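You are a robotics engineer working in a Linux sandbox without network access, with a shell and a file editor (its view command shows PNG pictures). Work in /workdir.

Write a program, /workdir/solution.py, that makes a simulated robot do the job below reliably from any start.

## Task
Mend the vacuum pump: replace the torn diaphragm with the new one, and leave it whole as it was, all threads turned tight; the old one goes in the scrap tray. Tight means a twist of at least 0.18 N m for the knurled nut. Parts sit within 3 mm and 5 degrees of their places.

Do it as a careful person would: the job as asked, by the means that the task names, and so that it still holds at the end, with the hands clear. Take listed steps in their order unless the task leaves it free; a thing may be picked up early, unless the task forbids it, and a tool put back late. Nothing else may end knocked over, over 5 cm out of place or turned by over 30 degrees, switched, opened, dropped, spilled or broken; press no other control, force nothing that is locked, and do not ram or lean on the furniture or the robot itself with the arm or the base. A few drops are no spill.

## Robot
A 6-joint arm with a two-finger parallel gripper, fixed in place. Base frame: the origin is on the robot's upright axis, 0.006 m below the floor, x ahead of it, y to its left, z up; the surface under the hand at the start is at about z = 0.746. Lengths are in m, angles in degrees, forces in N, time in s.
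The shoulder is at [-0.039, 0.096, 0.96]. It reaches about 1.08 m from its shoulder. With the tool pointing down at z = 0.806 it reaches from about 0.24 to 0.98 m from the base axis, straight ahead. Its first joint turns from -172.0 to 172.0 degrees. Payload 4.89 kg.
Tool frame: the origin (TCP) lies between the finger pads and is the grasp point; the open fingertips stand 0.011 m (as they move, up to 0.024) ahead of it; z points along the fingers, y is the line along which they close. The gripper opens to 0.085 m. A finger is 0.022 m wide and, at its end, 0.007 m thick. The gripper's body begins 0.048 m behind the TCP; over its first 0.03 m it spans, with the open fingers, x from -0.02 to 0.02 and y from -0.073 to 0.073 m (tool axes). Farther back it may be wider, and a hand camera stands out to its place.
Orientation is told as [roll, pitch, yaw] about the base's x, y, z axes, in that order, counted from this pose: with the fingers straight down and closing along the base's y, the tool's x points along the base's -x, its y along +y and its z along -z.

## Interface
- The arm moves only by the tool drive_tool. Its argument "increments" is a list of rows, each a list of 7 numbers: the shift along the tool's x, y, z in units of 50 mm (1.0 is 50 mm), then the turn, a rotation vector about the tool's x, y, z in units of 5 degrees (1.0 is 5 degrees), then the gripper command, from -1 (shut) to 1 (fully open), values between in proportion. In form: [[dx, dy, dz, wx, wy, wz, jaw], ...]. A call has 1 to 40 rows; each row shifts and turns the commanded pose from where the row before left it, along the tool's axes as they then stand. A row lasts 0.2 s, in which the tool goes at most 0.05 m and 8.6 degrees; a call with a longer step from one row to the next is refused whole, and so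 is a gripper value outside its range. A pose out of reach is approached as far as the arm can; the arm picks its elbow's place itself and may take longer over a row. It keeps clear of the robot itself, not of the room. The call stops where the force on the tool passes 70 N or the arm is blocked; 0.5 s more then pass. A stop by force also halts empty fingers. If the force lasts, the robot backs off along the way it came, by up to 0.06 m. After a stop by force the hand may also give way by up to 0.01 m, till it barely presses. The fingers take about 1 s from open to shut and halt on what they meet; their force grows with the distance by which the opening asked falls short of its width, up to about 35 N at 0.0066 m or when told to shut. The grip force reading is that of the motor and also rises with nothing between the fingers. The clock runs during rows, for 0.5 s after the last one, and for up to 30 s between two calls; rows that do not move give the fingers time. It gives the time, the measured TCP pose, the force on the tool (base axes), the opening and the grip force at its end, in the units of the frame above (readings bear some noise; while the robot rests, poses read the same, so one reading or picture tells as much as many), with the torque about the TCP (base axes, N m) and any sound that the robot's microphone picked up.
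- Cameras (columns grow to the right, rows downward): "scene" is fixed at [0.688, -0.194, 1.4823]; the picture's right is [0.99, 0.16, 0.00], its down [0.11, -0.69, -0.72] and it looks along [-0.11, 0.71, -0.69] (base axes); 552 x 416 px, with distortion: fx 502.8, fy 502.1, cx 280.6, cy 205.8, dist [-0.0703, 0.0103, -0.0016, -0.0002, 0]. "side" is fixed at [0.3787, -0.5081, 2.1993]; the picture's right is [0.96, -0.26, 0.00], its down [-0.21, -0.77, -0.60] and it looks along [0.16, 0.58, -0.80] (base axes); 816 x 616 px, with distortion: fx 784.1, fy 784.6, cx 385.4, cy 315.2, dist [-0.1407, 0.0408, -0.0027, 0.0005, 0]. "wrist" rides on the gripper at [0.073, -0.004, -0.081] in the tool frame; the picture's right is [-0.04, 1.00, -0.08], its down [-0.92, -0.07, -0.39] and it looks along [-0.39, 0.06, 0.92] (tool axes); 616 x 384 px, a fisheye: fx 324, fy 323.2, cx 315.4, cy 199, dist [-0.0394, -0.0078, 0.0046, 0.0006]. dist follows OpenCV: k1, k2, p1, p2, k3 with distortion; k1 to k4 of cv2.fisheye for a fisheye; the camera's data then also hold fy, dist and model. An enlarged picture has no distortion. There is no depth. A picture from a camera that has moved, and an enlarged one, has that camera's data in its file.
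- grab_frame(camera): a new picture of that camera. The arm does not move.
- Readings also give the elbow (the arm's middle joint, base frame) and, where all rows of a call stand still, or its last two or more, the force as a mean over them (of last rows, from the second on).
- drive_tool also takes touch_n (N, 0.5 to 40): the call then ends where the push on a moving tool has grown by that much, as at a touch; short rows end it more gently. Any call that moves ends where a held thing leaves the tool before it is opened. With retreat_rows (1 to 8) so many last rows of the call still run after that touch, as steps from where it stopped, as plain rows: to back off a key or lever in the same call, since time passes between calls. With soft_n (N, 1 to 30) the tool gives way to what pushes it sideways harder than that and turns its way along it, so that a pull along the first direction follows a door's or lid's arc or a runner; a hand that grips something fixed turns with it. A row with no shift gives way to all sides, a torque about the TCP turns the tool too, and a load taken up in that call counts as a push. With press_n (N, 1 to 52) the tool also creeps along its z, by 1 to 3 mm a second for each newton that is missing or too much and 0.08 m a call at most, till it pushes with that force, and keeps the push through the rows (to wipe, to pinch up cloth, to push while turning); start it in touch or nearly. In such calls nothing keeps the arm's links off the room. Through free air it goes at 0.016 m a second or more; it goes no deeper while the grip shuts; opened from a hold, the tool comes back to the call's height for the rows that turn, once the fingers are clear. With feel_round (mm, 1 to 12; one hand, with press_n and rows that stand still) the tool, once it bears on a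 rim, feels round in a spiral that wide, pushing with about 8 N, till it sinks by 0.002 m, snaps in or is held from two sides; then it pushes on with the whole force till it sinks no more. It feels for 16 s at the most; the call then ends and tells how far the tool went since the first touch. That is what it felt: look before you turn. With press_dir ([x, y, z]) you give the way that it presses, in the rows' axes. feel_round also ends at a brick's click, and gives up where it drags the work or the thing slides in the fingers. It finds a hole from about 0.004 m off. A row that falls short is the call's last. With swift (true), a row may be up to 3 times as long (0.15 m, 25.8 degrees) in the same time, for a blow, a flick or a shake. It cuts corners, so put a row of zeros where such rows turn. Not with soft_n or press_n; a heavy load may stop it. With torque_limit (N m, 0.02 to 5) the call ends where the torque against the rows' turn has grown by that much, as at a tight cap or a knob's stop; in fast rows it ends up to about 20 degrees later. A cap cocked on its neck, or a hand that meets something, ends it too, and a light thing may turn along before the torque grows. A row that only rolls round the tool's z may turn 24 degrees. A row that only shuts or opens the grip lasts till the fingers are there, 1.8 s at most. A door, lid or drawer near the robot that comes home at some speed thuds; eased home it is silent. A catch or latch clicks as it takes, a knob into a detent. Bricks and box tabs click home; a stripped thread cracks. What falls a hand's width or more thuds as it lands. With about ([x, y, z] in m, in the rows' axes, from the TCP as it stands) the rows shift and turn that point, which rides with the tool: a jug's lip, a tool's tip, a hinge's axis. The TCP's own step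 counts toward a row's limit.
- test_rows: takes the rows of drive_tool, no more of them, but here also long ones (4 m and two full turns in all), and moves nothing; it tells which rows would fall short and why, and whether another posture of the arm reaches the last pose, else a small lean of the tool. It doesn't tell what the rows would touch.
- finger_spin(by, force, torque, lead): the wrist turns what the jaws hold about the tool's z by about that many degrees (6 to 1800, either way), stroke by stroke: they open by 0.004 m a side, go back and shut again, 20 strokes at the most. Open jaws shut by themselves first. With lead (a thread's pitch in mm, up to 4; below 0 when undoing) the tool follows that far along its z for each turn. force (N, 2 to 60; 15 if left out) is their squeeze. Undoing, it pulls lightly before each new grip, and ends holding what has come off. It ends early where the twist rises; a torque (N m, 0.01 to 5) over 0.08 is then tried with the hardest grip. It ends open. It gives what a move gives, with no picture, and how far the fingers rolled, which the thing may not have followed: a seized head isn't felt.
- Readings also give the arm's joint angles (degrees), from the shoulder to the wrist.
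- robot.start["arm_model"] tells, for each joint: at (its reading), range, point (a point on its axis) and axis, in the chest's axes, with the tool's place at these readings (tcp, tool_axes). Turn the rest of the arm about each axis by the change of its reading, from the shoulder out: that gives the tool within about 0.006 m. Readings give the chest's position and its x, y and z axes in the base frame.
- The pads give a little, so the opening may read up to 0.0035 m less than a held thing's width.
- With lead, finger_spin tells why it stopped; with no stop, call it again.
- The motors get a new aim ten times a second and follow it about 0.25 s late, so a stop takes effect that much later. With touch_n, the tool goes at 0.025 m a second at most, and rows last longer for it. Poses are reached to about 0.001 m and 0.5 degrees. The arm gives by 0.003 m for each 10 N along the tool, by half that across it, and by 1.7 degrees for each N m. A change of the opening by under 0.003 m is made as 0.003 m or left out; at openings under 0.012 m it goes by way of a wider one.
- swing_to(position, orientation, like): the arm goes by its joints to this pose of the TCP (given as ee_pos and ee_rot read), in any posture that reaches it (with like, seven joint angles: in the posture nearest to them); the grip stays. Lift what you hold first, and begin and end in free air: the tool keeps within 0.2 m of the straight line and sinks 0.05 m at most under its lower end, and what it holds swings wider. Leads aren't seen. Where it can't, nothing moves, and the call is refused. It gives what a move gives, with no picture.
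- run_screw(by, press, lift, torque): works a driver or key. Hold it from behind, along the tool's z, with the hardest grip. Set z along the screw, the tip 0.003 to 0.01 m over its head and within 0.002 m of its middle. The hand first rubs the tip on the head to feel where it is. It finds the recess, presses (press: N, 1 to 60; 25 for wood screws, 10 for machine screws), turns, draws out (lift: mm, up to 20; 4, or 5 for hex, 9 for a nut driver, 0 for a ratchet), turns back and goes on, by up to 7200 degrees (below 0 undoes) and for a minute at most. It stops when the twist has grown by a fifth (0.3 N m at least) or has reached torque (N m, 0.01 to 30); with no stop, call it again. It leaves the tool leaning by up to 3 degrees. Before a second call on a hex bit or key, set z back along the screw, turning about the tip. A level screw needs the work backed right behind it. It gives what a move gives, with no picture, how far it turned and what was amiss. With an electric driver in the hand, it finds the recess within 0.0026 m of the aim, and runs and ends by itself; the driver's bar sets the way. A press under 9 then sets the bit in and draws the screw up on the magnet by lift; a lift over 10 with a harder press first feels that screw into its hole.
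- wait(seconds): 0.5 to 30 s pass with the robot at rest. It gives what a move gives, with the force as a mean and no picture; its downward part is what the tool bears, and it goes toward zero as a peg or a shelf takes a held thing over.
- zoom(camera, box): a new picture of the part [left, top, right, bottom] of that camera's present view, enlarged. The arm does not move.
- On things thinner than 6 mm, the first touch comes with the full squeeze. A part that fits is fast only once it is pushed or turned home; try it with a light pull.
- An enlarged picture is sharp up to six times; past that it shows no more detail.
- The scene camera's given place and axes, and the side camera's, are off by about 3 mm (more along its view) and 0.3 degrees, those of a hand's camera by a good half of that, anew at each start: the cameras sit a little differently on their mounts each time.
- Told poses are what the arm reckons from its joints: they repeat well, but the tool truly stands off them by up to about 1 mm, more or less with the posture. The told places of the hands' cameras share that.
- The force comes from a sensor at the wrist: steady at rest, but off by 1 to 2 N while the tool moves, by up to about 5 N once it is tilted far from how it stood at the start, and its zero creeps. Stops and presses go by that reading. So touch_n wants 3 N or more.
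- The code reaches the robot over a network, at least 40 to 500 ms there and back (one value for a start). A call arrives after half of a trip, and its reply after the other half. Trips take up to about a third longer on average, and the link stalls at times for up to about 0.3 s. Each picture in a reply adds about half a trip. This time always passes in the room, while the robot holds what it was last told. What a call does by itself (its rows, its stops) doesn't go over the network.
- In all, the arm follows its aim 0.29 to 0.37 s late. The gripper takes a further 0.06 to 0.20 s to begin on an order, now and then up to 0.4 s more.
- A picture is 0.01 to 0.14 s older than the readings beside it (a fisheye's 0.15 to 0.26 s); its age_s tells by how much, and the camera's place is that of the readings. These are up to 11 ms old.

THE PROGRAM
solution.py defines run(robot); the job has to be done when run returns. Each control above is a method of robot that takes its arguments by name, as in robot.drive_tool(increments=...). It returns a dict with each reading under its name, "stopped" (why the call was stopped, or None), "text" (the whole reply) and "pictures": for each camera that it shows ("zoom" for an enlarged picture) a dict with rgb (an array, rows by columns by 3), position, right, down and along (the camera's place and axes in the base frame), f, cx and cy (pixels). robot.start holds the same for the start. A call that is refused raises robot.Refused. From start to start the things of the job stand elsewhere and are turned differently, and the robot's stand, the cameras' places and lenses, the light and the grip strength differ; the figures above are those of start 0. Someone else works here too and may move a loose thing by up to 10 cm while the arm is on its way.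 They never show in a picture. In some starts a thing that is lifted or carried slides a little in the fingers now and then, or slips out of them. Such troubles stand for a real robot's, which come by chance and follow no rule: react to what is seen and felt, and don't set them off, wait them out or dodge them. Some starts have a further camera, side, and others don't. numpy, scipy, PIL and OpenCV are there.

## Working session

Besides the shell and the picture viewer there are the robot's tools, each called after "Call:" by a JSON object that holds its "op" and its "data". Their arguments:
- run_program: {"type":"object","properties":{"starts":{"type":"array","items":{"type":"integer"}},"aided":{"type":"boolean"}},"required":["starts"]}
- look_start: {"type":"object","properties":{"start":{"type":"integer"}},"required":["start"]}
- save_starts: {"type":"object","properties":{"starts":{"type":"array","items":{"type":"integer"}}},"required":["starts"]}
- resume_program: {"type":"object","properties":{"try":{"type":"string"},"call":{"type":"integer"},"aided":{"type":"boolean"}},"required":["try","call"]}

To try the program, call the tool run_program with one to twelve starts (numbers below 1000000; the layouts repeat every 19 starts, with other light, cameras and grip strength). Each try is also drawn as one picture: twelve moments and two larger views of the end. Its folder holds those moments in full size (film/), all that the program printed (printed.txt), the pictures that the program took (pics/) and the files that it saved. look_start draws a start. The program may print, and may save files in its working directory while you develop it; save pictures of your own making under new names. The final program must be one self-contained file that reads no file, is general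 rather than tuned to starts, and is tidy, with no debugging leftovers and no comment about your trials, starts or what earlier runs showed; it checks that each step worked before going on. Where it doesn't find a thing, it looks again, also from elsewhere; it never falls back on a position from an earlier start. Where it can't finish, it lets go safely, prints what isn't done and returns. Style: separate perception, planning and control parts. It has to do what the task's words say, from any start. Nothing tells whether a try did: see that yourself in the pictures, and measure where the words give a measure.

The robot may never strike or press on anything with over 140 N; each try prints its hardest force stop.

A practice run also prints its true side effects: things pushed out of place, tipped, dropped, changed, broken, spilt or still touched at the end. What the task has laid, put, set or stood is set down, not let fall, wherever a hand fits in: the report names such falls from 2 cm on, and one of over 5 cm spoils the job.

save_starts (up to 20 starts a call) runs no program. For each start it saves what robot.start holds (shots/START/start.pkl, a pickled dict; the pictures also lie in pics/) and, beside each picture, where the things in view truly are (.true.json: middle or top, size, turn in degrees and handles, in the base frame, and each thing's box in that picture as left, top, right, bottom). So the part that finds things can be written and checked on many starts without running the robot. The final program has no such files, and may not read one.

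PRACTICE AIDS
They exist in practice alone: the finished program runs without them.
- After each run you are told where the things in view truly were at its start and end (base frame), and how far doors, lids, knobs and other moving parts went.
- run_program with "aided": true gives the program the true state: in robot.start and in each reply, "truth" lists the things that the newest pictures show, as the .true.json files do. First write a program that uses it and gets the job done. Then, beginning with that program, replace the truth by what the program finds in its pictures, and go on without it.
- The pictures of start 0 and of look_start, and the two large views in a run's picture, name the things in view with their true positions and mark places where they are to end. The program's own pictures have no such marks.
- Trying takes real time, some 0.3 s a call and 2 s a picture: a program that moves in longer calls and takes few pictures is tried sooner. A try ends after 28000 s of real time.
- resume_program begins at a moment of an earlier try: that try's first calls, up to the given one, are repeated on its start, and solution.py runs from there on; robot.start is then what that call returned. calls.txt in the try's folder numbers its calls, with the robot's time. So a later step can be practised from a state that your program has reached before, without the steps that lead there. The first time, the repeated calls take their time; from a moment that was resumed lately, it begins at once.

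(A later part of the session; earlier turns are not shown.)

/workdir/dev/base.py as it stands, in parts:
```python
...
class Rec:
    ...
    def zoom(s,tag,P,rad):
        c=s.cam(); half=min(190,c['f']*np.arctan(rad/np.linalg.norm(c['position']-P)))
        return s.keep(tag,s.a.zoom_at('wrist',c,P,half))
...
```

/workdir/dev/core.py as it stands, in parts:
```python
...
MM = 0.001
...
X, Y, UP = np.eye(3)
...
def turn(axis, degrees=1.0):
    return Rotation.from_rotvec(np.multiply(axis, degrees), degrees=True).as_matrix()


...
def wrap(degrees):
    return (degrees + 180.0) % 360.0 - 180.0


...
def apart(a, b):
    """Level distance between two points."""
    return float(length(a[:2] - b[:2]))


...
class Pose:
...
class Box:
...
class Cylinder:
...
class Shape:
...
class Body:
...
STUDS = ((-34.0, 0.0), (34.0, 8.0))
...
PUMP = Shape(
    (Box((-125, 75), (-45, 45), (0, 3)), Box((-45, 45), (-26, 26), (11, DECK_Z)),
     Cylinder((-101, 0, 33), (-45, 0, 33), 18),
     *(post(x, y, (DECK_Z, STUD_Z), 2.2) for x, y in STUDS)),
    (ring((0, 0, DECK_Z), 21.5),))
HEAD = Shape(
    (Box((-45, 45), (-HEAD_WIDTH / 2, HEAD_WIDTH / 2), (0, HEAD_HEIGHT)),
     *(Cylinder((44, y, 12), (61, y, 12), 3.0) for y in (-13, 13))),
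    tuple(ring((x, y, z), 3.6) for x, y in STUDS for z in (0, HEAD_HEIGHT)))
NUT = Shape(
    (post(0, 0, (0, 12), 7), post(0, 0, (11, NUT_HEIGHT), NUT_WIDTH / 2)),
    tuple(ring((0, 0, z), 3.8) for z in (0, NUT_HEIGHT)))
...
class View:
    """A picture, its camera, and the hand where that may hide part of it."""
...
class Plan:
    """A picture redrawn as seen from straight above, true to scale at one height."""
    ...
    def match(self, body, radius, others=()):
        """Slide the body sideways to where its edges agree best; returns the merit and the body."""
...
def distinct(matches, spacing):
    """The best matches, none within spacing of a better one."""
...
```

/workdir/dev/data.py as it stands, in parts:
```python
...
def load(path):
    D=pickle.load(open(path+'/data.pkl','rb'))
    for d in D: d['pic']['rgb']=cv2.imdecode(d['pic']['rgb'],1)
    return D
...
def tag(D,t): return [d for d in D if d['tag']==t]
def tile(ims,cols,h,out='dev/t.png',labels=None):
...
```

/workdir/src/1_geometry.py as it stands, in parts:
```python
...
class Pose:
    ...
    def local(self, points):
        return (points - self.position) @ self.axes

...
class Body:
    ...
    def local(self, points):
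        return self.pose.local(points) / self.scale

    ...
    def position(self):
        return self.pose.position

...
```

```bash
cd /workdir && cat solution.py && cat dev/dims.py | head -30 && cat dev/mont.py && python -c "
import json
t=json.load(open('shots/7/pics/000_scene.true.json'))
print(json.dumps(t)[:3000])
"
```

```text
import numpy as np, cv2, pickle, json
from scipy.spatial.transform import Rotation as Rot
DOWN=np.diag([-1.,1.,-1.])
def tool_rot(rpy): return Rot.from_euler('xyz',rpy,degrees=True).as_matrix()@DOWN
def project(pic,P):
    P=np.atleast_2d(np.asarray(P,float))
    R=np.array([pic['right'],pic['down'],pic['along']])
    c=(P-pic['position'])@R.T
    x,y=c[:,0]/c[:,2],c[:,1]/c[:,2]
    d=pic.get('dist')
    if pic.get('model')=='fisheye':
        rr=np.hypot(c[:,0],c[:,1])+1e-12
        t=np.arctan2(rr,c[:,2]); td=t*(1+d[0]*t**2+d[1]*t**4+d[2]*t**6+d[3]*t**8)
        x,y=c[:,0]/rr*td,c[:,1]/rr*td
    elif d is not None:
        r2=x*x+y*y; k=1+d[0]*r2+d[1]*r2**2+d[4]*r2**3
        x,y=x*k+2*d[2]*x*y+d[3]*(r2+2*x*x),y*k+d[2]*(r2+2*y*y)+2*d[3]*x*y
    return np.c_[pic['f']*x+pic['cx'],pic.get('fy',pic['f'])*y+pic['cy']]
def down(yaw): return tool_rot([0,0,yaw])
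class Arm:
    def __init__(s,robot):
        s.r=robot; s.last=robot.start
        if 'ee_pos' not in s.last: s.last=robot.wait(seconds=0.5)
        s.jaw=-1 if s.last['grip_force']>5 else min(1,s.last['opening']/0.085*2-1)
        s.sync()
    def sync(s): s.ap=s.pos; s.aR=s.rot
    @property
    def pos(s): return np.array(s.last['ee_pos'])
    @property
    def rot(s): return tool_rot(s.last['ee_rot'])
    def call(s,name,**k):
        o=getattr(s.r,name)(**k)
        if 'ee_pos' in o:
            s.last=o
            skip=('chest','elbow','joint','clock','ee_','force','torque','opening','grip_force','mean force')
            print('>>',name[:6],{a:b for a,b in k.items() if a!='increments'},o['clock'],*o['ee_pos'],'R',*o['ee_rot'],'F',*o['force'],'T',*o['torque'],'op',o['opening'],o['grip_force'],' ; '.join(l for l in o['text'].split('\n') if not l.startswith(skip))[:200].replace('the force on the tool changed by as much as was asked; the commanded pose now lies on the row\'s line, as far along as the tool got','TOUCH'))
            if o['stopped'] or name!='drive_tool' or 'press_n' in k or 'soft_n' in k: s.sync()
        return o
    def goto(s,p,R1=None,opening=None,step=0.04,turn=8,extra=0,**k):
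        if opening is not None: s.jaw=opening/0.085*2-1
        R0=s.aR;p0=s.ap;p=np.array(p,float)
        if R1 is None: R1=R0
        if np.ndim(R1)==0: R1=down(R1)
        w=Rot.from_matrix(R0.T@R1).as_rotvec()
        n=int(max(1,np.ceil(np.linalg.norm(p-p0)/step),np.ceil(np.degrees(np.linalg.norm(w))/turn)))
        rows=[]
        for i in range(n):
            R=R0@Rot.from_rotvec(w*i/n).as_matrix()
            rows.append([*(R.T@(p-p0)/n/0.05),*(np.degrees(w)/n/5),s.jaw])
        rows+=[[0]*6+[s.jaw]]*extra
        rows=[[float(x) for x in r] for r in rows]
        s.ap=p;s.aR=R1
        for i in range(0,len(rows),40):
            o=s.call('drive_tool',increments=rows[i:i+40],**k)
        return o
    def turn(s,yaw):
        j=s.last['joint angles']; cur=j[0]-j[6]
        n=int(abs(yaw-cur)//120)+1
        for i in range(1,n+1): s.goto(s.ap,cur+(yaw-cur)*i/n)
    def up(s,d,**k): return s.goto(s.ap+[0,0,d],**k)
    def grip(s,opening):
        s.jaw=opening/0.085*2-1
        return s.call('drive_tool',increments=[[0]*6+[s.jaw]])
    def zoom_at(s,cam,pic,P,half):
        u,v=project(pic,P)[0]
        H,W=pic['rgb'].shape[:2]
        u=np.clip(u,half,W-half);v=np.clip(v,half,H-half)
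        return s.call('zoom',camera=cam,box=[int(u-half),int(v-half),int(u+half),int(v+half)])
def things(o,name): return [t for t in o['truth'] if t['name']==name]
def show(o):
    print('   T',*['%s %.3f %.3f %.3f y%d t%d |'%(t['name'][:4],*t.get('centre'),t['yaw'],t.get('tilt')) for t in o.get('truth',[]) if 'nut' in t['name'] or 'head' in t['name'] or 'diaph' in t['name']])
class Rec:
    def __init__(s,a): s.a=a; s.data=[]; w=a.r.start['pictures']['wrist']; s.w=w; R=a.rot; s.cp=R.T@(w['position']-a.pos); s.cR=np.array([w['right'],w['down'],w['along']])@R
    def cam(s):
        R=s.a.rot; A=s.cR@R.T
        return dict(s.w,position=s.a.pos+R@s.cp,right=A[0],down=A[1],along=A[2])
    def keep(s,tag,o):
        pic=dict(list(o['pictures'].values())[0]); pic['rgb']=cv2.imencode('.png',pic['rgb'])[1]
        s.data.append(dict(tag=tag,pic=pic,truth=o.get('truth'),read={k:v for k,v in s.a.last.items() if k not in('pictures','truth')})); return o
    def grab(s,tag,cam='wrist'): return s.keep(tag,s.a.call('grab_frame',camera=cam))
    def zoom(s,tag,P,rad):
        c=s.cam(); half=min(190,c['f']*np.arctan(rad/np.linalg.norm(c['position']-P)))
        return s.keep(tag,s.a.zoom_at('wrist',c,P,half))
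    def save(s): pickle.dump(s.data,open('data.pkl','wb'))
Z=np.array([0,0,1.])
def run(robot):
    a=Arm(robot); s=robot.start; r=Rec(a)
    head=things(s,'pump head')[0]; hy=head['yaw']; ex=np.array([np.cos(np.radians(hy)),np.sin(np.radians(hy)),0]); ey=np.cross([0,0,1],ex)
    c=np.array(head['centre'])-0.0075*ex; c[2]=head['foot_top_z'][1]
    d=np.array(things(s,'new diaphragm')[0]['centre']); tr=np.array(things(s,'scrap tray')[0]['top'])
    log=[]
    a.goto([*a.ap[:2],1.09]); a.goto([*c[:2],1.09]-0.06*ey,hy+90,extra=2)
    r.grab('survey'); r.grab('scene2','scene'); r.zoom('survey_zoom',c-0.03*Z,0.16)
    for k,dy in enumerate((90,180,0)):
        a.turn(hy+dy)
        a.goto(c+0.085*Z-0.02*down(hy+dy)[:,0],hy+dy,extra=2); r.zoom('pump%d'%k,c+0.01*Z,0.068)
    a.goto(c+0.2*Z,hy+90)
    a.goto([*tr[:2],c[2]+0.16],extra=2); r.zoom('tray',tr,0.11)
    a.goto([*d[:2],c[2]+0.16],extra=2,opening=0.03); r.grab('dia_wide'); o=r.zoom('dia_far',d,0.06)
    d0=d.copy()
    for k in range(4):
        t=things(a.last,'new diaphragm')[0]; d=np.array(t['centre'])
        if t['tilt']>5: break
        a.goto(d+0.08*Z,opening=0.03,extra=2); o=r.zoom('dia_near',d,0.04)
        t=things(o,'new diaphragm')
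        if not t: t=things(r.grab('lost'),'new diaphragm')
        d=np.array(t[0]['centre']); log.append(('at',np.round((d-d0)*1000).tolist()))
        a.goto(d+0.08*Z); a.goto(d+0.024*Z,touch_n=6); a.grip(0)
        def rel(o):
            t=things(o,'new diaphragm')
            if t: log.append((*np.round(a.rot.T@(np.array(t[0]['centre'])-a.pos)*1000).tolist(),t[0]['tilt'],o['opening'],o['stopped']))
        rel(a.last)
        for p in (d+0.13*Z,d+0.13*Z-0.1*ey,d+0.13*Z,d+0.035*Z):
            o=a.goto(p,extra=1); rel(o)
            if o['opening']<0.005 or o['stopped']: break
        r.zoom('dia_held',a.pos-0.025*Z,0.03)
        if o['opening']<0.005 or o['stopped']:
            a.grip(0.085); a.goto([*a.pos[:2],0.9],extra=3); r.grab('dropped'); r.zoom('dropped',[*a.pos[:2],0.75],0.1); rel(a.last); continue
        a.goto(d+0.015*Z,touch_n=3,step=0.002); a.grip(0.03); a.up(0.05); d0=d
    r.save()
    print(str(log))
    print(' '*3000)
    print(str([(i,l) for i,l in enumerate(log) if (l[0]=='at' and max(map(abs,l[1]))>2) or (l[0]!='at' and (abs(l[0])>1 or abs(l[2]-24)>1 or l[3]>0 or l[5]))]).replace('.0,',',').replace(', None','').replace(' ',''))
import sys,time; sys.path.insert(0,'dev')
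from data import *; from core import *
def mkview(d,corr=None):
    r=d['read']; tool=Pose(np.array(r['ee_pos']),Rotation.from_euler('xyz',r['ee_rot'],degrees=True).as_matrix()@POINTING_DOWN)
    return View(d['pic'],corr,Body(hand_shape(round(r['opening'],3)),tool))
if __name__=='__main__':
  ims=[];A=[]
  for path in runs('00[89]_*'):
    D=load(path); V=[mkview(tag(D,t)[0]) for t in ('survey_zoom','pump0','pump1','pump2')]
    h=thing(tag(D,'pump0')[0],'pump head')[0]; s=h['size'][0]/106; R=turn(UP,h['yaw'])
    c=np.array(h['centre'])-R@np.array([8,0,69])*s
    P=Body(PUMP,Pose(c,R),s)
    plate=Shape(PUMP.solids[:1]); rest=Shape(PUMP.solids[1:2]); motor=Shape(PUMP.solids[2:3])
    def arrange(v):
        p=nudged(P,v)
        return [replace(p.carrying(plate,v[15],0,v[16]),scale=p.scale*(1+v[23])),p.carrying(HEAD,0,0,57),replace(p.carrying(NUT,-34+v[17],v[18],81+v[7]),scale=p.scale*(1+v[21])),replace(p.carrying(NUT,34+v[19],8+v[20],81+v[8]),scale=p.scale*(1+v[21])),p.carrying(motor,v[24],0,v[22]),p.carrying(rest)]
    rem=lambda v: Pose(v[9:12],turn(v[12:15]))
    t=time.time()
    v,sup=fit_edges(V,arrange,[.005,.005,.005,.2,.2,3,.03,2,2,.002,.002,.003,.25,.25,.25,3,3,1,1,1,1,.02,3,.02,3],0.004,remount=rem)
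    p=nudged(P,v); A.append(v)
    print(path[-7:],'%.1fs'%(time.time()-t),np.round(sup,2),'d',np.round(v[:3]*1000,1),np.round(v[3:7],2),'nut',np.round(v[7:9],1),'cam',np.round(v[9:12]*1000,1),np.round(v[12:15],2))
    if len(ims)<6:
        for w in V[:3] if len(ims)==0 else V[1:]: w.camera=w.camera@rem(v); ims.append(overlay(w,arrange(v)))
  A=np.array(A); print(np.round(np.median(A[:,15:],0),3),np.round(A[:,15:].std(0),3))
  tile(ims,3,616)
import pickle,cv2,numpy as np,json
for cam in ['scene','wrist']:
  for part in range(2):
    ims=[]
    for i in range(part*10,part*10+10):
        s=pickle.load(open(f'shots/{i}/start.pkl','rb'))
        im=s['pictures'][cam]['rgb'][:,:,::-1].copy()
        im=cv2.resize(im,(552,416) if cam=='scene' else (552,344))
        cv2.putText(im,str(i),(5,25),0,1,(0,255,255),2)
        ims.append(im)
    ims+= [ims[0]*0]*2
    cv2.imwrite(f'dev/m_{cam}{part}.png',np.vstack([np.hstack(ims[r*3:r*3+3]) for r in range(4)]))
for i in range(20):
    s=pickle.load(open(f'shots/{i}/start.pkl','rb'))
    print(i,s['ee_pos'],s['ee_rot'],{k:(v['rgb'].shape,np.round(v['position'],2).tolist(),v['f'],v.get('model')) for k,v in s['pictures'].items()})
    t=json.load(open(f'shots/{i}/pics/000_scene.true.json'))
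    print(t)
{"time_s": 0.0, "things": [{"name": "new diaphragm", "centre": [0.8, -0.454, 0.741], "size": [0.041, 0.041, 0.021], "yaw": 134.0, "tilt": 0, "foot_top_z": [0.73, 0.752], "box": [380, 251, 396, 265]}, {"name": "pump head", "centre": [0.58, -0.185, 0.801], "size": [0.11, 0.054, 0.025], "yaw": -101.0, "tilt": 0, "foot_top_z": [0.789, 0.814], "box": [236, 224, 276, 261]}, {"name": "knurled nut", "centre": [0.588, -0.143, 0.825], "size": [0.026, 0.026, 0.023], "yaw": -101.0, "tilt": 0, "foot_top_z": [0.814, 0.836], "box": [241, 221, 251, 233]}, {"name": "knurled nut", "centre": [0.584, -0.213, 0.825], "size": [0.026, 0.026, 0.023], "yaw": -101.0, "tilt": 0, "foot_top_z": [0.814, 0.836], "box": [261, 236, 272, 247]}, {"name": "scrap tray", "top": [0.58, -0.339, 0.735], "size": [0.105, 0.091], "yaw": -113.0}, {"name": "pump leaflet", "centre": [0.859, -0.145, 0.858], "size": [0.403, 0.185, 0.255], "yaw": -107.0, "tilt": 0, "foot_top_z": [0.731, 0.986], "box": [246, 84, 380, 253]}]}
```

View /workdir/dev/m_scene0.png

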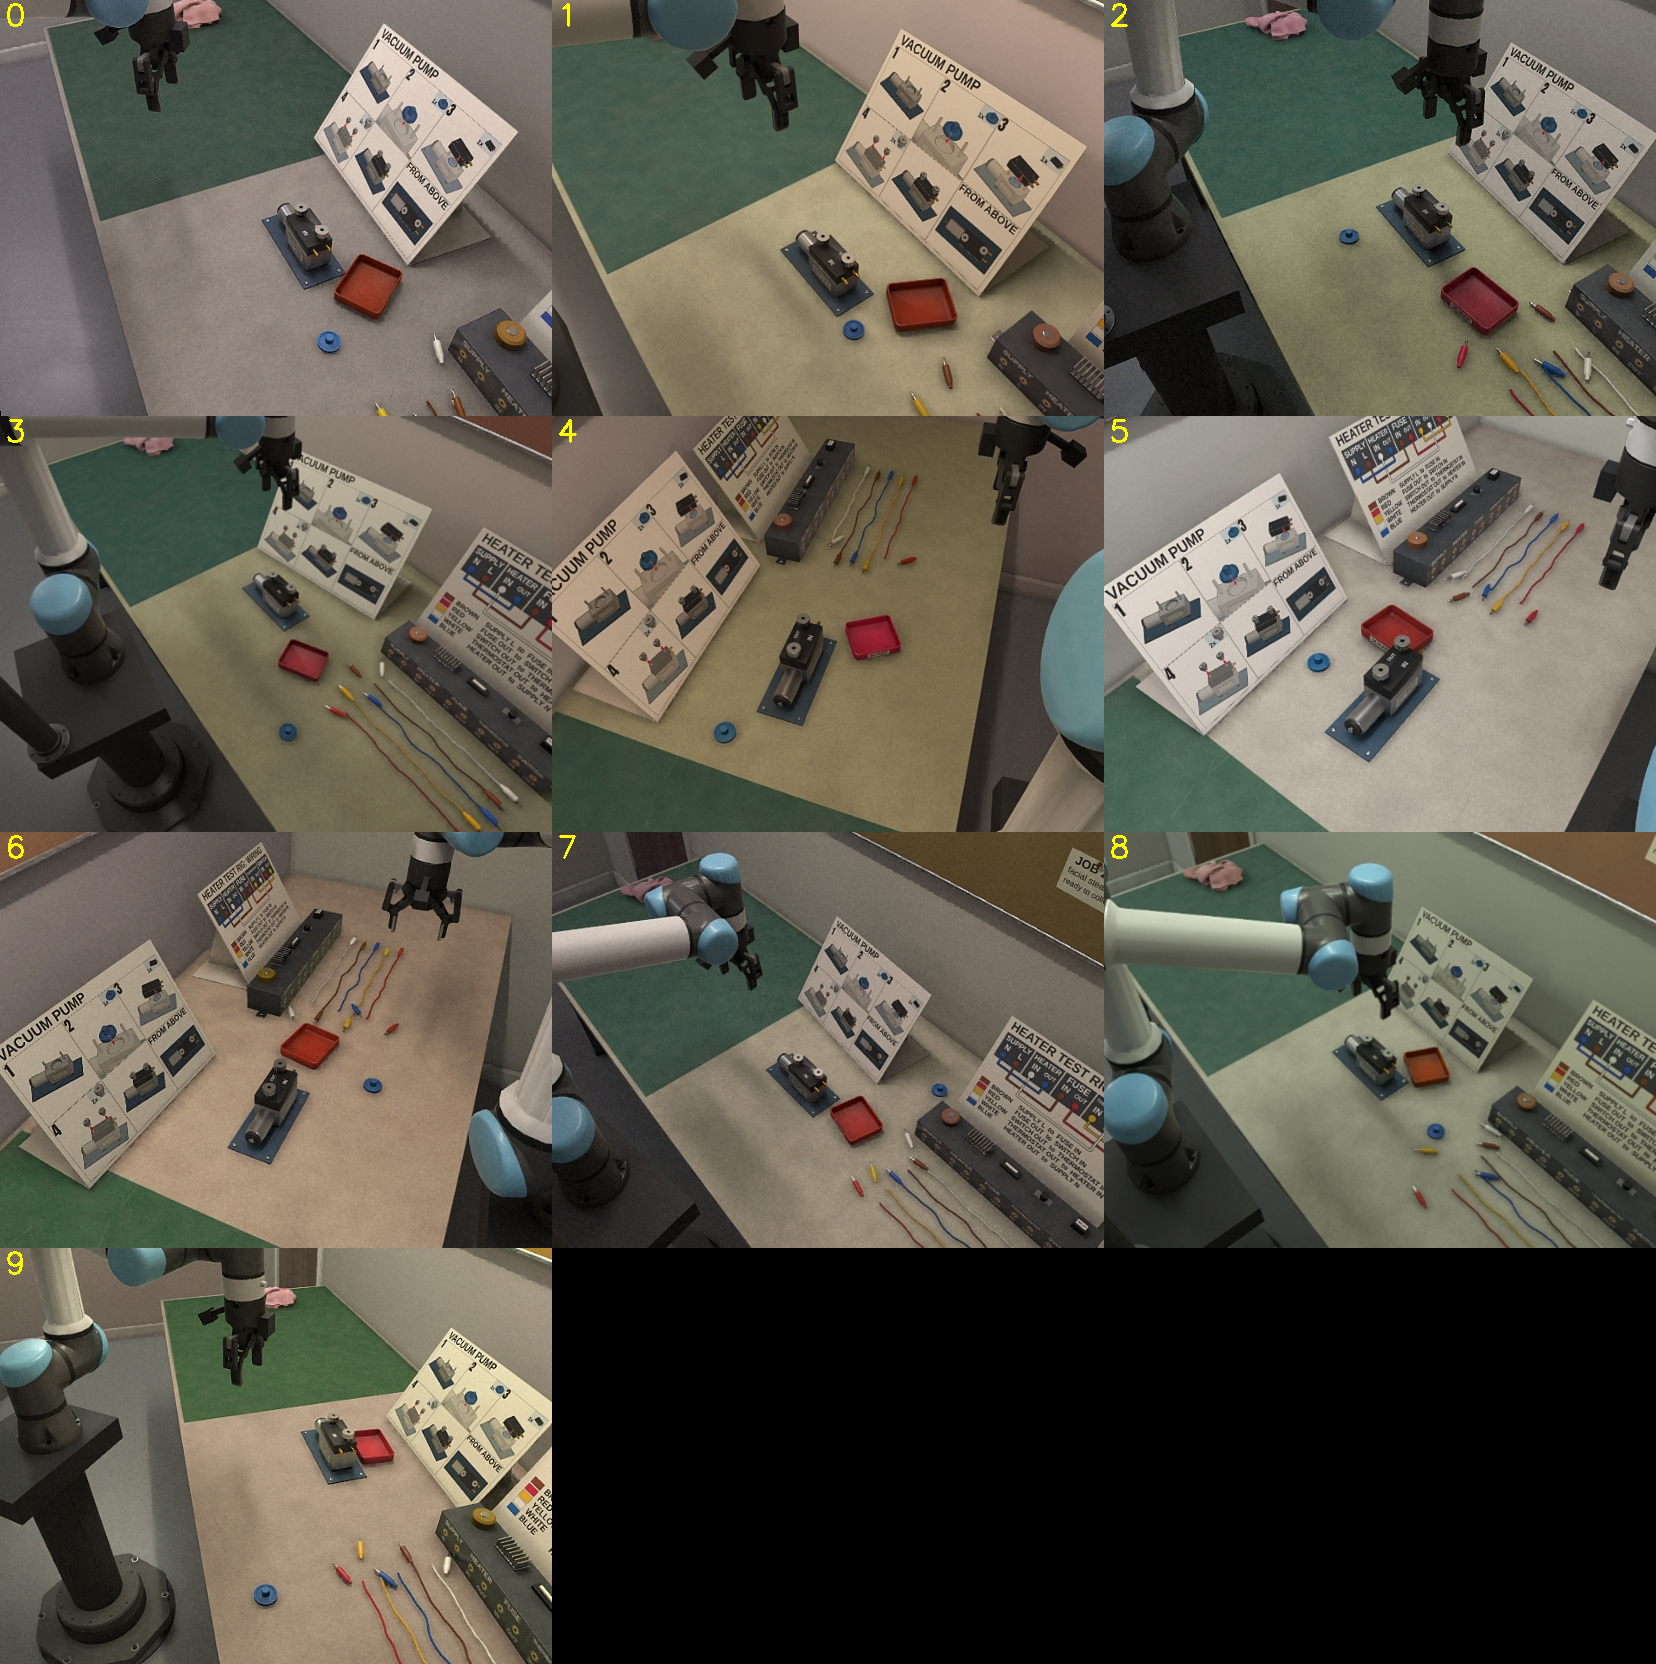

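View /workdir/dev/m_scene1.png

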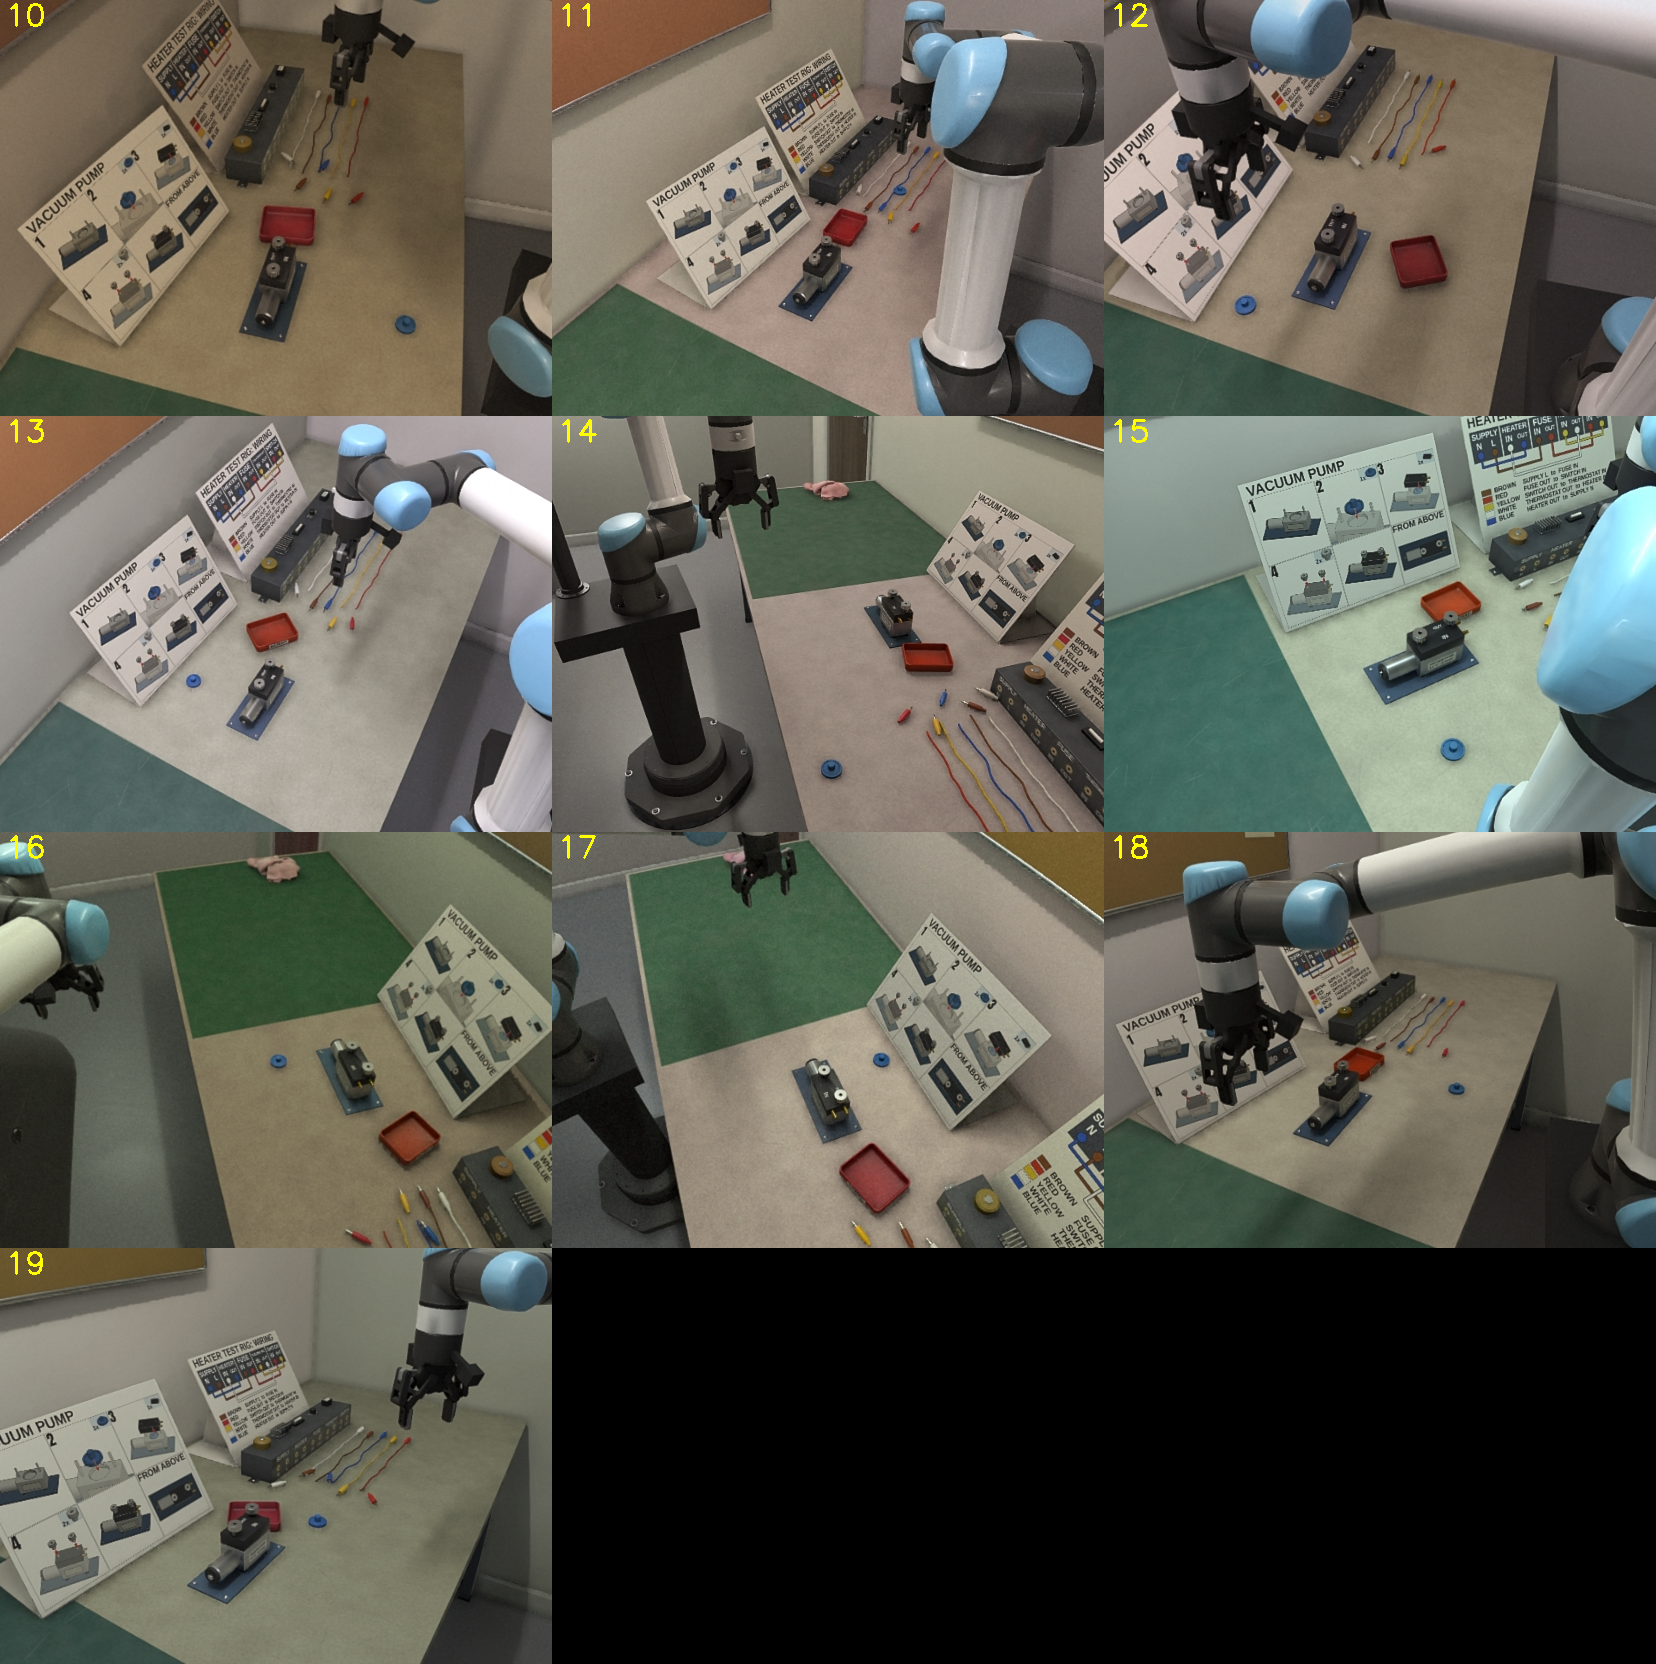

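Call:
{"op": "save_starts", "data": {"starts": [20,21,22,23,24,25,26,27,28,29,30,31,32,33,34,35,36,37,38,39]}}

```text
shots/20: start.pkl, pics/000_scene.true.json, pics/000_wrist.true.json, pics/000_side.true.json
shots/21: start.pkl, pics/000_scene.true.json, pics/000_wrist.true.json, pics/000_side.true.json
shots/22: start.pkl, pics/000_scene.true.json, pics/000_wrist.true.json, pics/000_side.true.json
shots/23: start.pkl, pics/000_scene.true.json, pics/000_wrist.true.json, pics/000_side.true.json
shots/24: start.pkl, pics/000_scene.true.json, pics/000_wrist.true.json, pics/000_side.true.json
shots/25: start.pkl, pics/000_scene.true.json, pics/000_wrist.true.json, pics/000_side.true.json
shots/26: start.pkl, pics/000_scene.true.json, pics/000_wrist.true.json, pics/000_side.true.json
shots/27: start.pkl, pics/000_scene.true.json, pics/000_wrist.true.json, pics/000_side.true.json
shots/28: start.pkl, pics/000_scene.true.json, pics/000_wrist.true.json, pics/000_side.true.json
shots/29: start.pkl, pics/000_scene.true.json, pics/000_wrist.true.json, pics/000_side.true.json
shots/30: start.pkl, pics/000_scene.true.json, pics/000_wrist.true.json, pics/000_side.true.json
shots/31: start.pkl, pics/000_scene.true.json, pics/000_wrist.true.json, pics/000_side.true.json
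shots/32: start.pkl, pics/000_scene.true.json, pics/000_wrist.true.json, pics/000_side.true.json
shots/33: start.pkl, pics/000_scene.true.json, pics/000_wrist.true.json, pics/000_side.true.json
shots/34: start.pkl, pics/000_scene.true.json, pics/000_wrist.true.json, pics/000_side.true.json
shots/35: start.pkl, pics/000_scene.true.json, pics/000_wrist.true.json, pics/000_side.true.json
shots/36: start.pkl, pics/000_scene.true.json, pics/000_wrist.true.json, pics/000_side.true.json
shots/37: start.pkl, pics/000_scene.true.json, pics/000_wrist.true.json, pics/000_side.true.json
shots/38: start.pkl, pics/000_scene.true.json, pics/000_wrist.true.json, pics/000_side.true.json
shots/39: start.pkl, pics/000_scene.true.json, pics/000_wrist.true.json, pics/000_side.true.json
```

Call:
{"op": "save_starts", "data": {"starts": [40,41,42,43,44,45,46,47,48,49,50,51,52,53,54,55,56,57,58,59]}}

```text
shots/40: start.pkl, pics/000_scene.true.json, pics/000_wrist.true.json, pics/000_side.true.json
shots/41: start.pkl, pics/000_scene.true.json, pics/000_wrist.true.json, pics/000_side.true.json
shots/42: start.pkl, pics/000_scene.true.json, pics/000_wrist.true.json, pics/000_side.true.json
shots/43: start.pkl, pics/000_scene.true.json, pics/000_wrist.true.json, pics/000_side.true.json
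shots/44: start.pkl, pics/000_scene.true.json, pics/000_wrist.true.json, pics/000_side.true.json
shots/45: start.pkl, pics/000_scene.true.json, pics/000_wrist.true.json, pics/000_side.true.json
shots/46: start.pkl, pics/000_scene.true.json, pics/000_wrist.true.json, pics/000_side.true.json
shots/47: start.pkl, pics/000_scene.true.json, pics/000_wrist.true.json, pics/000_side.true.json
shots/48: start.pkl, pics/000_scene.true.json, pics/000_wrist.true.json, pics/000_side.true.json
shots/49: start.pkl, pics/000_scene.true.json, pics/000_wrist.true.json, pics/000_side.true.json
shots/50: start.pkl, pics/000_scene.true.json, pics/000_wrist.true.json, pics/000_side.true.json
shots/51: start.pkl, pics/000_scene.true.json, pics/000_wrist.true.json, pics/000_side.true.json
shots/52: start.pkl, pics/000_scene.true.json, pics/000_wrist.true.json, pics/000_side.true.json
shots/53: start.pkl, pics/000_scene.true.json, pics/000_wrist.true.json, pics/000_side.true.json
shots/54: start.pkl, pics/000_scene.true.json, pics/000_wrist.true.json, pics/000_side.true.json
shots/55: start.pkl, pics/000_scene.true.json, pics/000_wrist.true.json, pics/000_side.true.json
shots/56: start.pkl, pics/000_scene.true.json, pics/000_wrist.true.json, pics/000_side.true.json
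shots/57: start.pkl, pics/000_scene.true.json, pics/000_wrist.true.json, pics/000_side.true.json
shots/58: start.pkl, pics/000_scene.true.json, pics/000_wrist.true.json, pics/000_side.true.json
shots/59: start.pkl, pics/000_scene.true.json, pics/000_wrist.true.json, pics/000_side.true.json
```

```bash
cd /workdir && cat > dev/f1.py <<'EOF'
import sys,time,json; sys.path.insert(0,'dev')
from data import *; from core import *
BENCH_Z=0.746
def shifted_solid(s,o):
    o=np.array(o,float)
    return Box(*(s.spans+o[:,None])) if isinstance(s,Box) else Cylinder(s.foot+o,s.top+o,s.radius)
WHOLE=Shape((*PUMP.solids[:3],*(shifted_solid(s,(0,0,57)) for s in HEAD.solids[:1]),*(shifted_solid(NUT.solids[1],(x,y,81)) for x,y in STUDS)))
def spot_pump(view):
    eye,along=view.camera.position,view.camera.axes[:,2]
    middle=eye+along*(BENCH_Z-eye[2])/along[2]
    plan=Plan(view,middle,0.7,0.0025)
    M=[plan.match(Body(WHOLE,Pose(middle+[x,y,0],turn(UP,yaw))),0.15) for x,y in product((-.3,0,.3),repeat=2) for yaw in range(0,360,8)]
    M=distinct(M,0.08)[:6]
    out=[]
    for m,b in M:
        out.append(max((plan.match(Body(WHOLE,Pose(b.position,turn(UP,b.yaw+d)),s*MM),0.04) for d in(-8,-4,0,4,8,176,180,184) for s in(.94,1,1.06)),key=lambda a:a[0]))
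    return distinct(out,0.12),plan
for i in range(int(sys.argv[1]),int(sys.argv[2])):
    s=pickle.load(open(f'shots/{i}/start.pkl','rb')); T=json.load(open(f'shots/{i}/pics/000_scene.true.json'))['things']
    h=[t for t in T if t['name']=='pump head'][0]; c=np.array(h['centre'])-turn(UP,h['yaw'])@[.008,0,0]
    t=time.time(); M,plan=spot_pump(View(s['pictures']['scene']))
    d=[t for t in T if t['name']=='new diaphragm']
    print(i,'%.1fs'%(time.time()-t),[(round(m,2),round(apart(b.position,c)*1000),round(wrap(b.yaw-h['yaw']))) for m,b in M[:3]],d[0]['tilt'] if d else None)
EOF
cat src/[123]_*.py > dev/core.py; python dev/f1.py 0 20
```

```text
0 3.2s [(0.47, 7, 0), (0.3, 252, 0), (0.24, 307, -176)] 0
1 3.2s [(0.46, 6, 1), (0.36, 311, 5), (0.3, 165, -115)] 0
2 3.2s [(0.45, 5, 1), (0.29, 457, -127), (0.26, 283, -79)] 0
3 3.1s [(0.47, 7, 0), (0.33, 277, 12), (0.29, 493, -8)] 0
4 3.1s [(0.56, 3, -1), (0.31, 291, 171), (0.29, 675, 143)] 0
5 3.0s [(0.59, 9, 2), (0.35, 654, 10), (0.29, 345, -98)] 0
6 3.1s [(0.55, 9, 0), (0.23, 708, 148), (0.23, 328, -60)] 0
7 2.9s [(0.48, 13, 1), (0.29, 576, -163), (0.24, 189, 13)] 0
8 3.0s [(0.48, 3, -1), (0.29, 539, 51), (0.29, 590, -165)] 0
9 3.2s [(0.54, 11, 0), (0.3, 441, 0), (0.26, 611, 80)] 0
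10 3.2s [(0.56, 7, 2), (0.28, 336, -114), (0.25, 453, -138)] 0
11 3.3s [(0.49, 15, 2), (0.3, 759, -42), (0.28, 888, 34)] 0
12 3.3s [(0.59, 5, -1), (0.31, 291, 175), (0.3, 608, 51)] 0
13 3.2s [(0.59, 4, 1), (0.31, 418, 5), (0.29, 713, -35)] 0
14 3.3s [(0.32, 637, 11), (0.3, 384, -1), (0.28, 261, 19)] 0
15 3.1s [(0.57, 13, -2), (0.3, 447, -178), (0.29, 343, -90)] 0
16 3.2s [(0.5, 6, 1), (0.31, 465, 1), (0.3, 241, 1)] 0
17 3.2s [(0.47, 7, -1), (0.32, 291, -1), (0.25, 396, -85)] 0
18 3.4s [(0.61, 8, -1), (0.32, 247, -121), (0.26, 422, 7)] 0
19 3.5s [(0.56, 18, 0), (0.28, 750, 48), (0.27, 234, 148)] 0
```

```bash
cd /workdir && cat > dev/lay.py <<'EOF'
import sys,json; sys.path.insert(0,'dev')
from data import *; from core import *
def truth(i):
    T={}
    for cam in('wrist','side','scene'):
        try:
            for t in json.load(open(f'shots/{i}/pics/000_{cam}.true.json'))['things']: T[t['name']]=t
        except FileNotFoundError: pass
    return T
if __name__=='__main__':
  for i in sorted(range(60),key=lambda i:i%19):
    T=truth(i); h=T['pump head']; P=Pose(np.array(h['centre'])-turn(UP,h['yaw'])@[.008,0,0],turn(UP,h['yaw']))
    f=lambda n:'%4d %4d'%tuple(P.local(np.array(T[n].get('centre',T[n].get('top'))))[:2]*1000) if n in T else '   -    -'
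    print('%2d %2d'%(i%19,i),'P %.2f %.2f %4d s%.2f'%(*P.position[:2],h['yaw'],h['size'][0]/.106),'|D',f('new diaphragm'),T.get('new diaphragm',{}).get('tilt'),'|T',f('scrap tray'),'|L',f('pump leaflet'),'%d'%wrap(T['pump leaflet']['yaw']-h['yaw']),'%.2f'%T['pump leaflet']['size'][0])
EOF
python dev/lay.py
```

```text
Traceback (most recent call last):
  File "/workdir/dev/lay.py", line 14, in <module>
    print('%2d %2d'%(i%19,i),'P %.2f %.2f %4d s%.2f'%(*P.position[:2],h['yaw'],h['size'][0]/.106),'|D',f('new diaphragm'),T.get('new diaphragm',{}).get('tilt'),'|T',f('scrap tray'),'|L',f('pump leaflet'),'%d'%wrap(T['pump leaflet']['yaw']-h['yaw']),'%.2f'%T['pump leaflet']['size'][0])
                                                                                                                                                                                                                      ~^^^^^^^^^^^^^^^^
KeyError: 'pump leaflet'
```

```bash
cd /workdir && sed -i "s/,'%d'%wrap(T\['pump leaflet'\]\['yaw'\]-h\['yaw'\]),'%.2f'%T\['pump leaflet'\]\['size'\]\[0\])/,*(('%d'%wrap(T['pump leaflet']['yaw']-h['yaw']),'%.2f'%T['pump leaflet']['size'][0]) if 'pump leaflet' in T else list(T)))/" dev/lay.py && python dev/lay.py
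```

```text
 0  0 P 0.64 0.43  -56 s0.97 |D  186  -55 0 |T  120   60 |L    -    - new diaphragm pump head knurled nut scrap tray
 0 19 P 0.64 0.43  -56 s0.97 |D  185  -54 0 |T  120   60 |L    -    - new diaphragm pump head knurled nut scrap tray red banana plug yellow banana plug blue banana plug white banana plug
 0 38 P 0.64 0.43  -56 s0.97 |D  186  -55 0 |T  120   60 |L    -    - new diaphragm pump head knurled nut scrap tray red banana plug
 0 57 P 0.64 0.43  -56 s0.97 |D  186  -55 0 |T  120   60 |L    -    - new diaphragm pump head knurled nut scrap tray
 1  1 P 0.62 -0.06  -89 s0.93 |D  109  -35 0 |T  143   88 |L  -32  298 -1 0.45
 1 20 P 0.62 -0.06  -89 s0.93 |D  109  -35 0 |T  143   88 |L    -    - new diaphragm pump head knurled nut scrap tray
 1 39 P 0.62 -0.06  -89 s0.93 |D  109  -35 0 |T  143   88 |L    -    - new diaphragm pump head knurled nut scrap tray yellow banana plug brown banana plug
 1 58 P 0.62 -0.06  -89 s0.93 |D  109  -35 0 |T  143   88 |L  -32  298 -1 0.45
 2  2 P 0.55 -0.22  -89 s1.00 |D  -72 -137 0 |T  194  -17 |L    4  288 -3 0.41
 2 21 P 0.55 -0.22  -89 s1.00 |D  -72 -137 0 |T  194  -17 |L    -    - new diaphragm pump head knurled nut scrap tray
 2 40 P 0.55 -0.22  -89 s1.00 |D  -72 -137 0 |T  194  -17 |L    -    - new diaphragm pump head knurled nut scrap tray red banana plug yellow banana plug blue banana plug brown banana plug
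 2 59 P 0.55 -0.22  -89 s1.00 |D  -72 -137 0 |T  194  -17 |L    -    - new diaphragm pump head knurled nut scrap tray red banana plug yellow banana plug brown banana plug blue banana plug
 3  3 P 0.56 -0.06  -84 s1.03 |D  310 -216 0 |T  184  -67 |L  -45  238 10 0.45
 3 22 P 0.56 -0.06  -84 s1.03 |D  310 -216 0 |T  184  -67 |L    -    - new diaphragm pump head knurled nut scrap tray yellow banana plug red banana plug brown banana plug blue banana plug white banana plug
 3 41 P 0.56 -0.06  -84 s1.03 |D  310 -216 0 |T  184  -67 |L  -45  238 10 0.45
 4  4 P 0.56 -0.39  -95 s1.06 |D -193   84 0 |T  104 -118 |L    -    - new diaphragm pump head knurled nut scrap tray red banana plug
 4 23 P 0.56 -0.39  -95 s1.06 |D -193   84 0 |T  104 -118 |L    -    - new diaphragm pump head knurled nut scrap tray yellow banana plug red banana plug blue banana plug brown banana plug
 4 42 P 0.56 -0.39  -95 s1.06 |D -193   84 0 |T  104 -118 |L    -    - new diaphragm pump head knurled nut scrap tray
 5  5 P 0.58 -0.22  -94 s1.08 |D  -27  158 0 |T  116   78 |L    -    - new diaphragm pump head knurled nut scrap tray red banana plug
 5 24 P 0.58 -0.22  -94 s1.08 |D  -27  158 0 |T  116   78 |L  -67  313 3 0.41
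 5 43 P 0.58 -0.22  -94 s1.08 |D  -27  158 0 |T  116   78 |L    -    - new diaphragm pump head knurled nut scrap tray red banana plug yellow banana plug brown banana plug
 6  6 P 0.13 0.53   -4 s0.97 |D  145 -156 0 |T  200    4 |L    -    - new diaphragm pump head knurled nut scrap tray red banana plug yellow banana plug blue banana plug brown banana plug white banana plug
 6 25 P 0.13 0.53   -4 s0.97 |D  145 -156 0 |T  200    4 |L  -96  296 -5 0.40
 6 44 P 0.13 0.53   -4 s0.97 |D  145 -156 0 |T  200    4 |L    -    - new diaphragm pump head knurled nut scrap tray
 7  7 P 0.58 -0.18 -101 s1.04 |D  230  267 0 |T  159   29 |L  -84  266 -6 0.40
 7 26 P 0.58 -0.18 -101 s1.04 |D  230  267 0 |T  159   29 |L    -    - new diaphragm pump head knurled nut scrap tray red banana plug yellow banana plug blue banana plug
 7 45 P 0.58 -0.18 -101 s1.04 |D  229  267 0 |T  159   29 |L    -    - new diaphragm pump head knurled nut scrap tray yellow banana plug red banana plug blue banana plug white banana plug brown banana plug
 8  8 P 0.60 -0.06  -91 s1.03 |D  226   -4 0 |T   74  106 |L  -29  293 -1 0.39
 8 27 P 0.60 -0.06  -91 s1.03 |D  226   -4 0 |T   74  106 |L  -29  293 -1 0.39
 8 46 P 0.60 -0.06  -91 s1.03 |D  226   -4 0 |T   74  106 |L    -    - new diaphragm pump head knurled nut scrap tray red banana plug yellow banana plug
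 9  9 P 0.71 0.26  -52 s1.08 |D  335 -259 0 |T  -16  100 |L    -    - new diaphragm pump head knurled nut scrap tray yellow banana plug red banana plug
 9 28 P 0.71 0.26  -52 s1.08 |D  335 -259 0 |T  -16  100 |L    -    - new diaphragm pump head knurled nut scrap tray red banana plug yellow banana plug blue banana plug
 9 47 P 0.71 0.26  -52 s1.08 |D  335 -259 0 |T  -16  100 |L    -    - new diaphragm pump head knurled nut scrap tray yellow banana plug red banana plug brown banana plug blue banana plug
10 10 P 0.58 0.05  -78 s0.95 |D  -29 -251 0 |T  157   19 |L    -    - new diaphragm pump head knurled nut scrap tray yellow banana plug red banana plug brown banana plug blue banana plug white banana plug
10 29 P 0.58 0.05  -78 s0.95 |D  -29 -251 0 |T  157   19 |L    3  287 -12 0.39
10 48 P 0.58 0.05  -78 s0.95 |D  -29 -251 0 |T  157   19 |L    -    - new diaphragm pump head knurled nut scrap tray red banana plug yellow banana plug brown banana plug blue banana plug white banana plug
11 11 P 0.59 -0.14  -82 s0.99 |D  435  -21 0 |T  191   35 |L    -    - new diaphragm pump head knurled nut scrap tray red banana plug yellow banana plug blue banana plug brown banana plug white banana plug
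11 30 P 0.59 -0.14  -82 s0.99 |D  435  -21 0 |T  191   35 |L   -5  247 -4 0.40
11 49 P 0.59 -0.14  -82 s0.99 |D  435  -21 0 |T  191   35 |L    -    - new diaphragm pump head knurled nut scrap tray red banana plug yellow banana plug blue banana plug brown banana plug
12 12 P 0.56 -0.23  -95 s1.01 |D -175  119 0 |T   26 -163 |L  -22  297 1 0.44
12 31 P 0.56 -0.23  -95 s1.01 |D -175  119 0 |T   26 -163 |L    -    - new diaphragm pump head knurled nut scrap tray yellow banana plug blue banana plug red banana plug brown banana plug white banana plug
12 50 P 0.56 -0.23  -95 s1.01 |D -175  119 0 |T   26 -163 |L  -22  297 1 0.44
13 13 P 0.67 -0.14  -97 s0.92 |D  -51  174 0 |T  169   78 |L    -    - new diaphragm pump head knurled nut scrap tray yellow banana plug red banana plug blue banana plug brown banana plug white banana plug
13 32 P 0.67 -0.14  -97 s0.92 |D  -50  174 0 |T  170   77 |L    -    - new diaphragm pump head knurled nut scrap tray red banana plug yellow banana plug blue banana plug brown banana plug
13 51 P 0.67 -0.14  -97 s0.92 |D  -51  174 0 |T  169   78 |L    -    - new diaphragm pump head knurled nut scrap tray
14 14 P 0.40 0.60  -11 s0.99 |D  390 -286 0 |T  145   23 |L    -    - new diaphragm pump head knurled nut scrap tray
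14 33 P 0.40 0.60  -11 s0.99 |D  390 -286 0 |T  146   23 |L    -    - new diaphragm pump head knurled nut scrap tray red banana plug
14 52 P 0.40 0.60  -11 s0.99 |D  390 -286 0 |T  146   23 |L    -    - new diaphragm pump head knurled nut scrap tray red banana plug blue banana plug
15 15 P 0.60 -0.05  -90 s1.07 |D  -72 -187 0 |T  110  109 |L    -    - new diaphragm pump head knurled nut scrap tray yellow banana plug red banana plug brown banana plug blue banana plug white banana plug
15 34 P 0.60 -0.05  -90 s1.07 |D  -72 -187 0 |T  110  109 |L    -    - new diaphragm pump head knurled nut scrap tray red banana plug yellow banana plug blue banana plug
15 53 P 0.60 -0.05  -90 s1.07 |D  -72 -187 0 |T  110  109 |L    -    - new diaphragm pump head knurled nut scrap tray yellow banana plug brown banana plug
16 16 P 0.51 -0.66 -177 s1.05 |D -121 -150 0 |T  180   59 |L    -    - new diaphragm pump head knurled nut scrap tray
16 35 P 0.51 -0.66 -177 s1.05 |D -121 -150 0 |T  180   59 |L    -    - new diaphragm pump head knurled nut scrap tray
16 54 P 0.51 -0.66 -177 s1.05 |D -121 -150 0 |T  180   59 |L    -    - new diaphragm pump head knurled nut scrap tray red banana plug
17 17 P 0.47 0.47  -11 s1.04 |D  -76  173 0 |T  189   19 |L    -    - new diaphragm pump head knurled nut scrap tray
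17 36 P 0.47 0.47  -11 s1.04 |D  -76  173 0 |T  189   19 |L    -    - new diaphragm pump head knurled nut scrap tray
17 55 P 0.47 0.47  -11 s1.04 |D  -76  173 0 |T  189   19 |L    -    - new diaphragm pump head knurled nut scrap tray red banana plug yellow banana plug blue banana plug
18 18 P 0.62 -0.19  -99 s1.01 |D  186 -221 0 |T  176   43 |L    -    - new diaphragm pump head knurled nut scrap tray
18 37 P 0.62 -0.19  -99 s1.01 |D  186 -221 0 |T  176   43 |L    -    - new diaphragm pump head knurled nut scrap tray
18 56 P 0.62 -0.19  -99 s1.01 |D  186 -221 0 |T  176   43 |L    -    - new diaphragm pump head knurled nut scrap tray red banana plug yellow banana plug
```

```bash
cd /workdir && ls runs/00[567]_start0/pics | tr '\n' ' ' && python - <<'EOF'
import sys; sys.path.insert(0,'dev')
from data import *
fs=sorted(glob.glob('runs/00[567]_start0/pics/*zoom.png'))
ims=[cv2.imread(f)[:,:,::-1] for f in fs]; L=[f[5:8]+f[-13:-9] for f in fs]
D=load('runs/009_start16'); 
for d in tag(D,'dropped')[1:]+tag(D,'tray'): ims.append(d['pic']['rgb']); L.append(d['tag'])
print(len(ims)); tile([255*(i/255.)**.7 for i in ims],5,380,labels=L)
EOF
```

```text
runs/005_start0/pics: 022_scene.json 022_scene.png 023_wrist.json 023_wrist.png 029_zoom.json 029_zoom.png 033_wrist.json 033_wrist.png 037_zoom.json 037_zoom.png 055_zoom.json 055_zoom.png 057_wrist.json 057_wrist.png 059_wrist.json 059_wrist.png 061_wrist.json 061_wrist.png 068_zoom.json 068_zoom.png 070_zoom.json 070_zoom.png 072_wrist.json 072_wrist.png 073_zoom.json 073_zoom.png  runs/006_start0/pics: 047_scene.json 047_scene.png 056_zoom.json 056_zoom.png 059_wrist.json 059_wrist.png 062_zoom.json 062_zoom.png 068_zoom.json 068_zoom.png 070_zoom.json 070_zoom.png 072_wrist.json 072_wrist.png 073_zoom.json 073_zoom.png  runs/007_start0/pics: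 074_scene.json 074_scene.png 079_zoom.json 079_zoom.png 085_zoom.json 085_zoom.png 091_zoom.json 091_zoom.png 097_zoom.json 097_zoom.png 108_zoom.json 108_zoom.png 116_zoom.json 116_zoom.png 19
```

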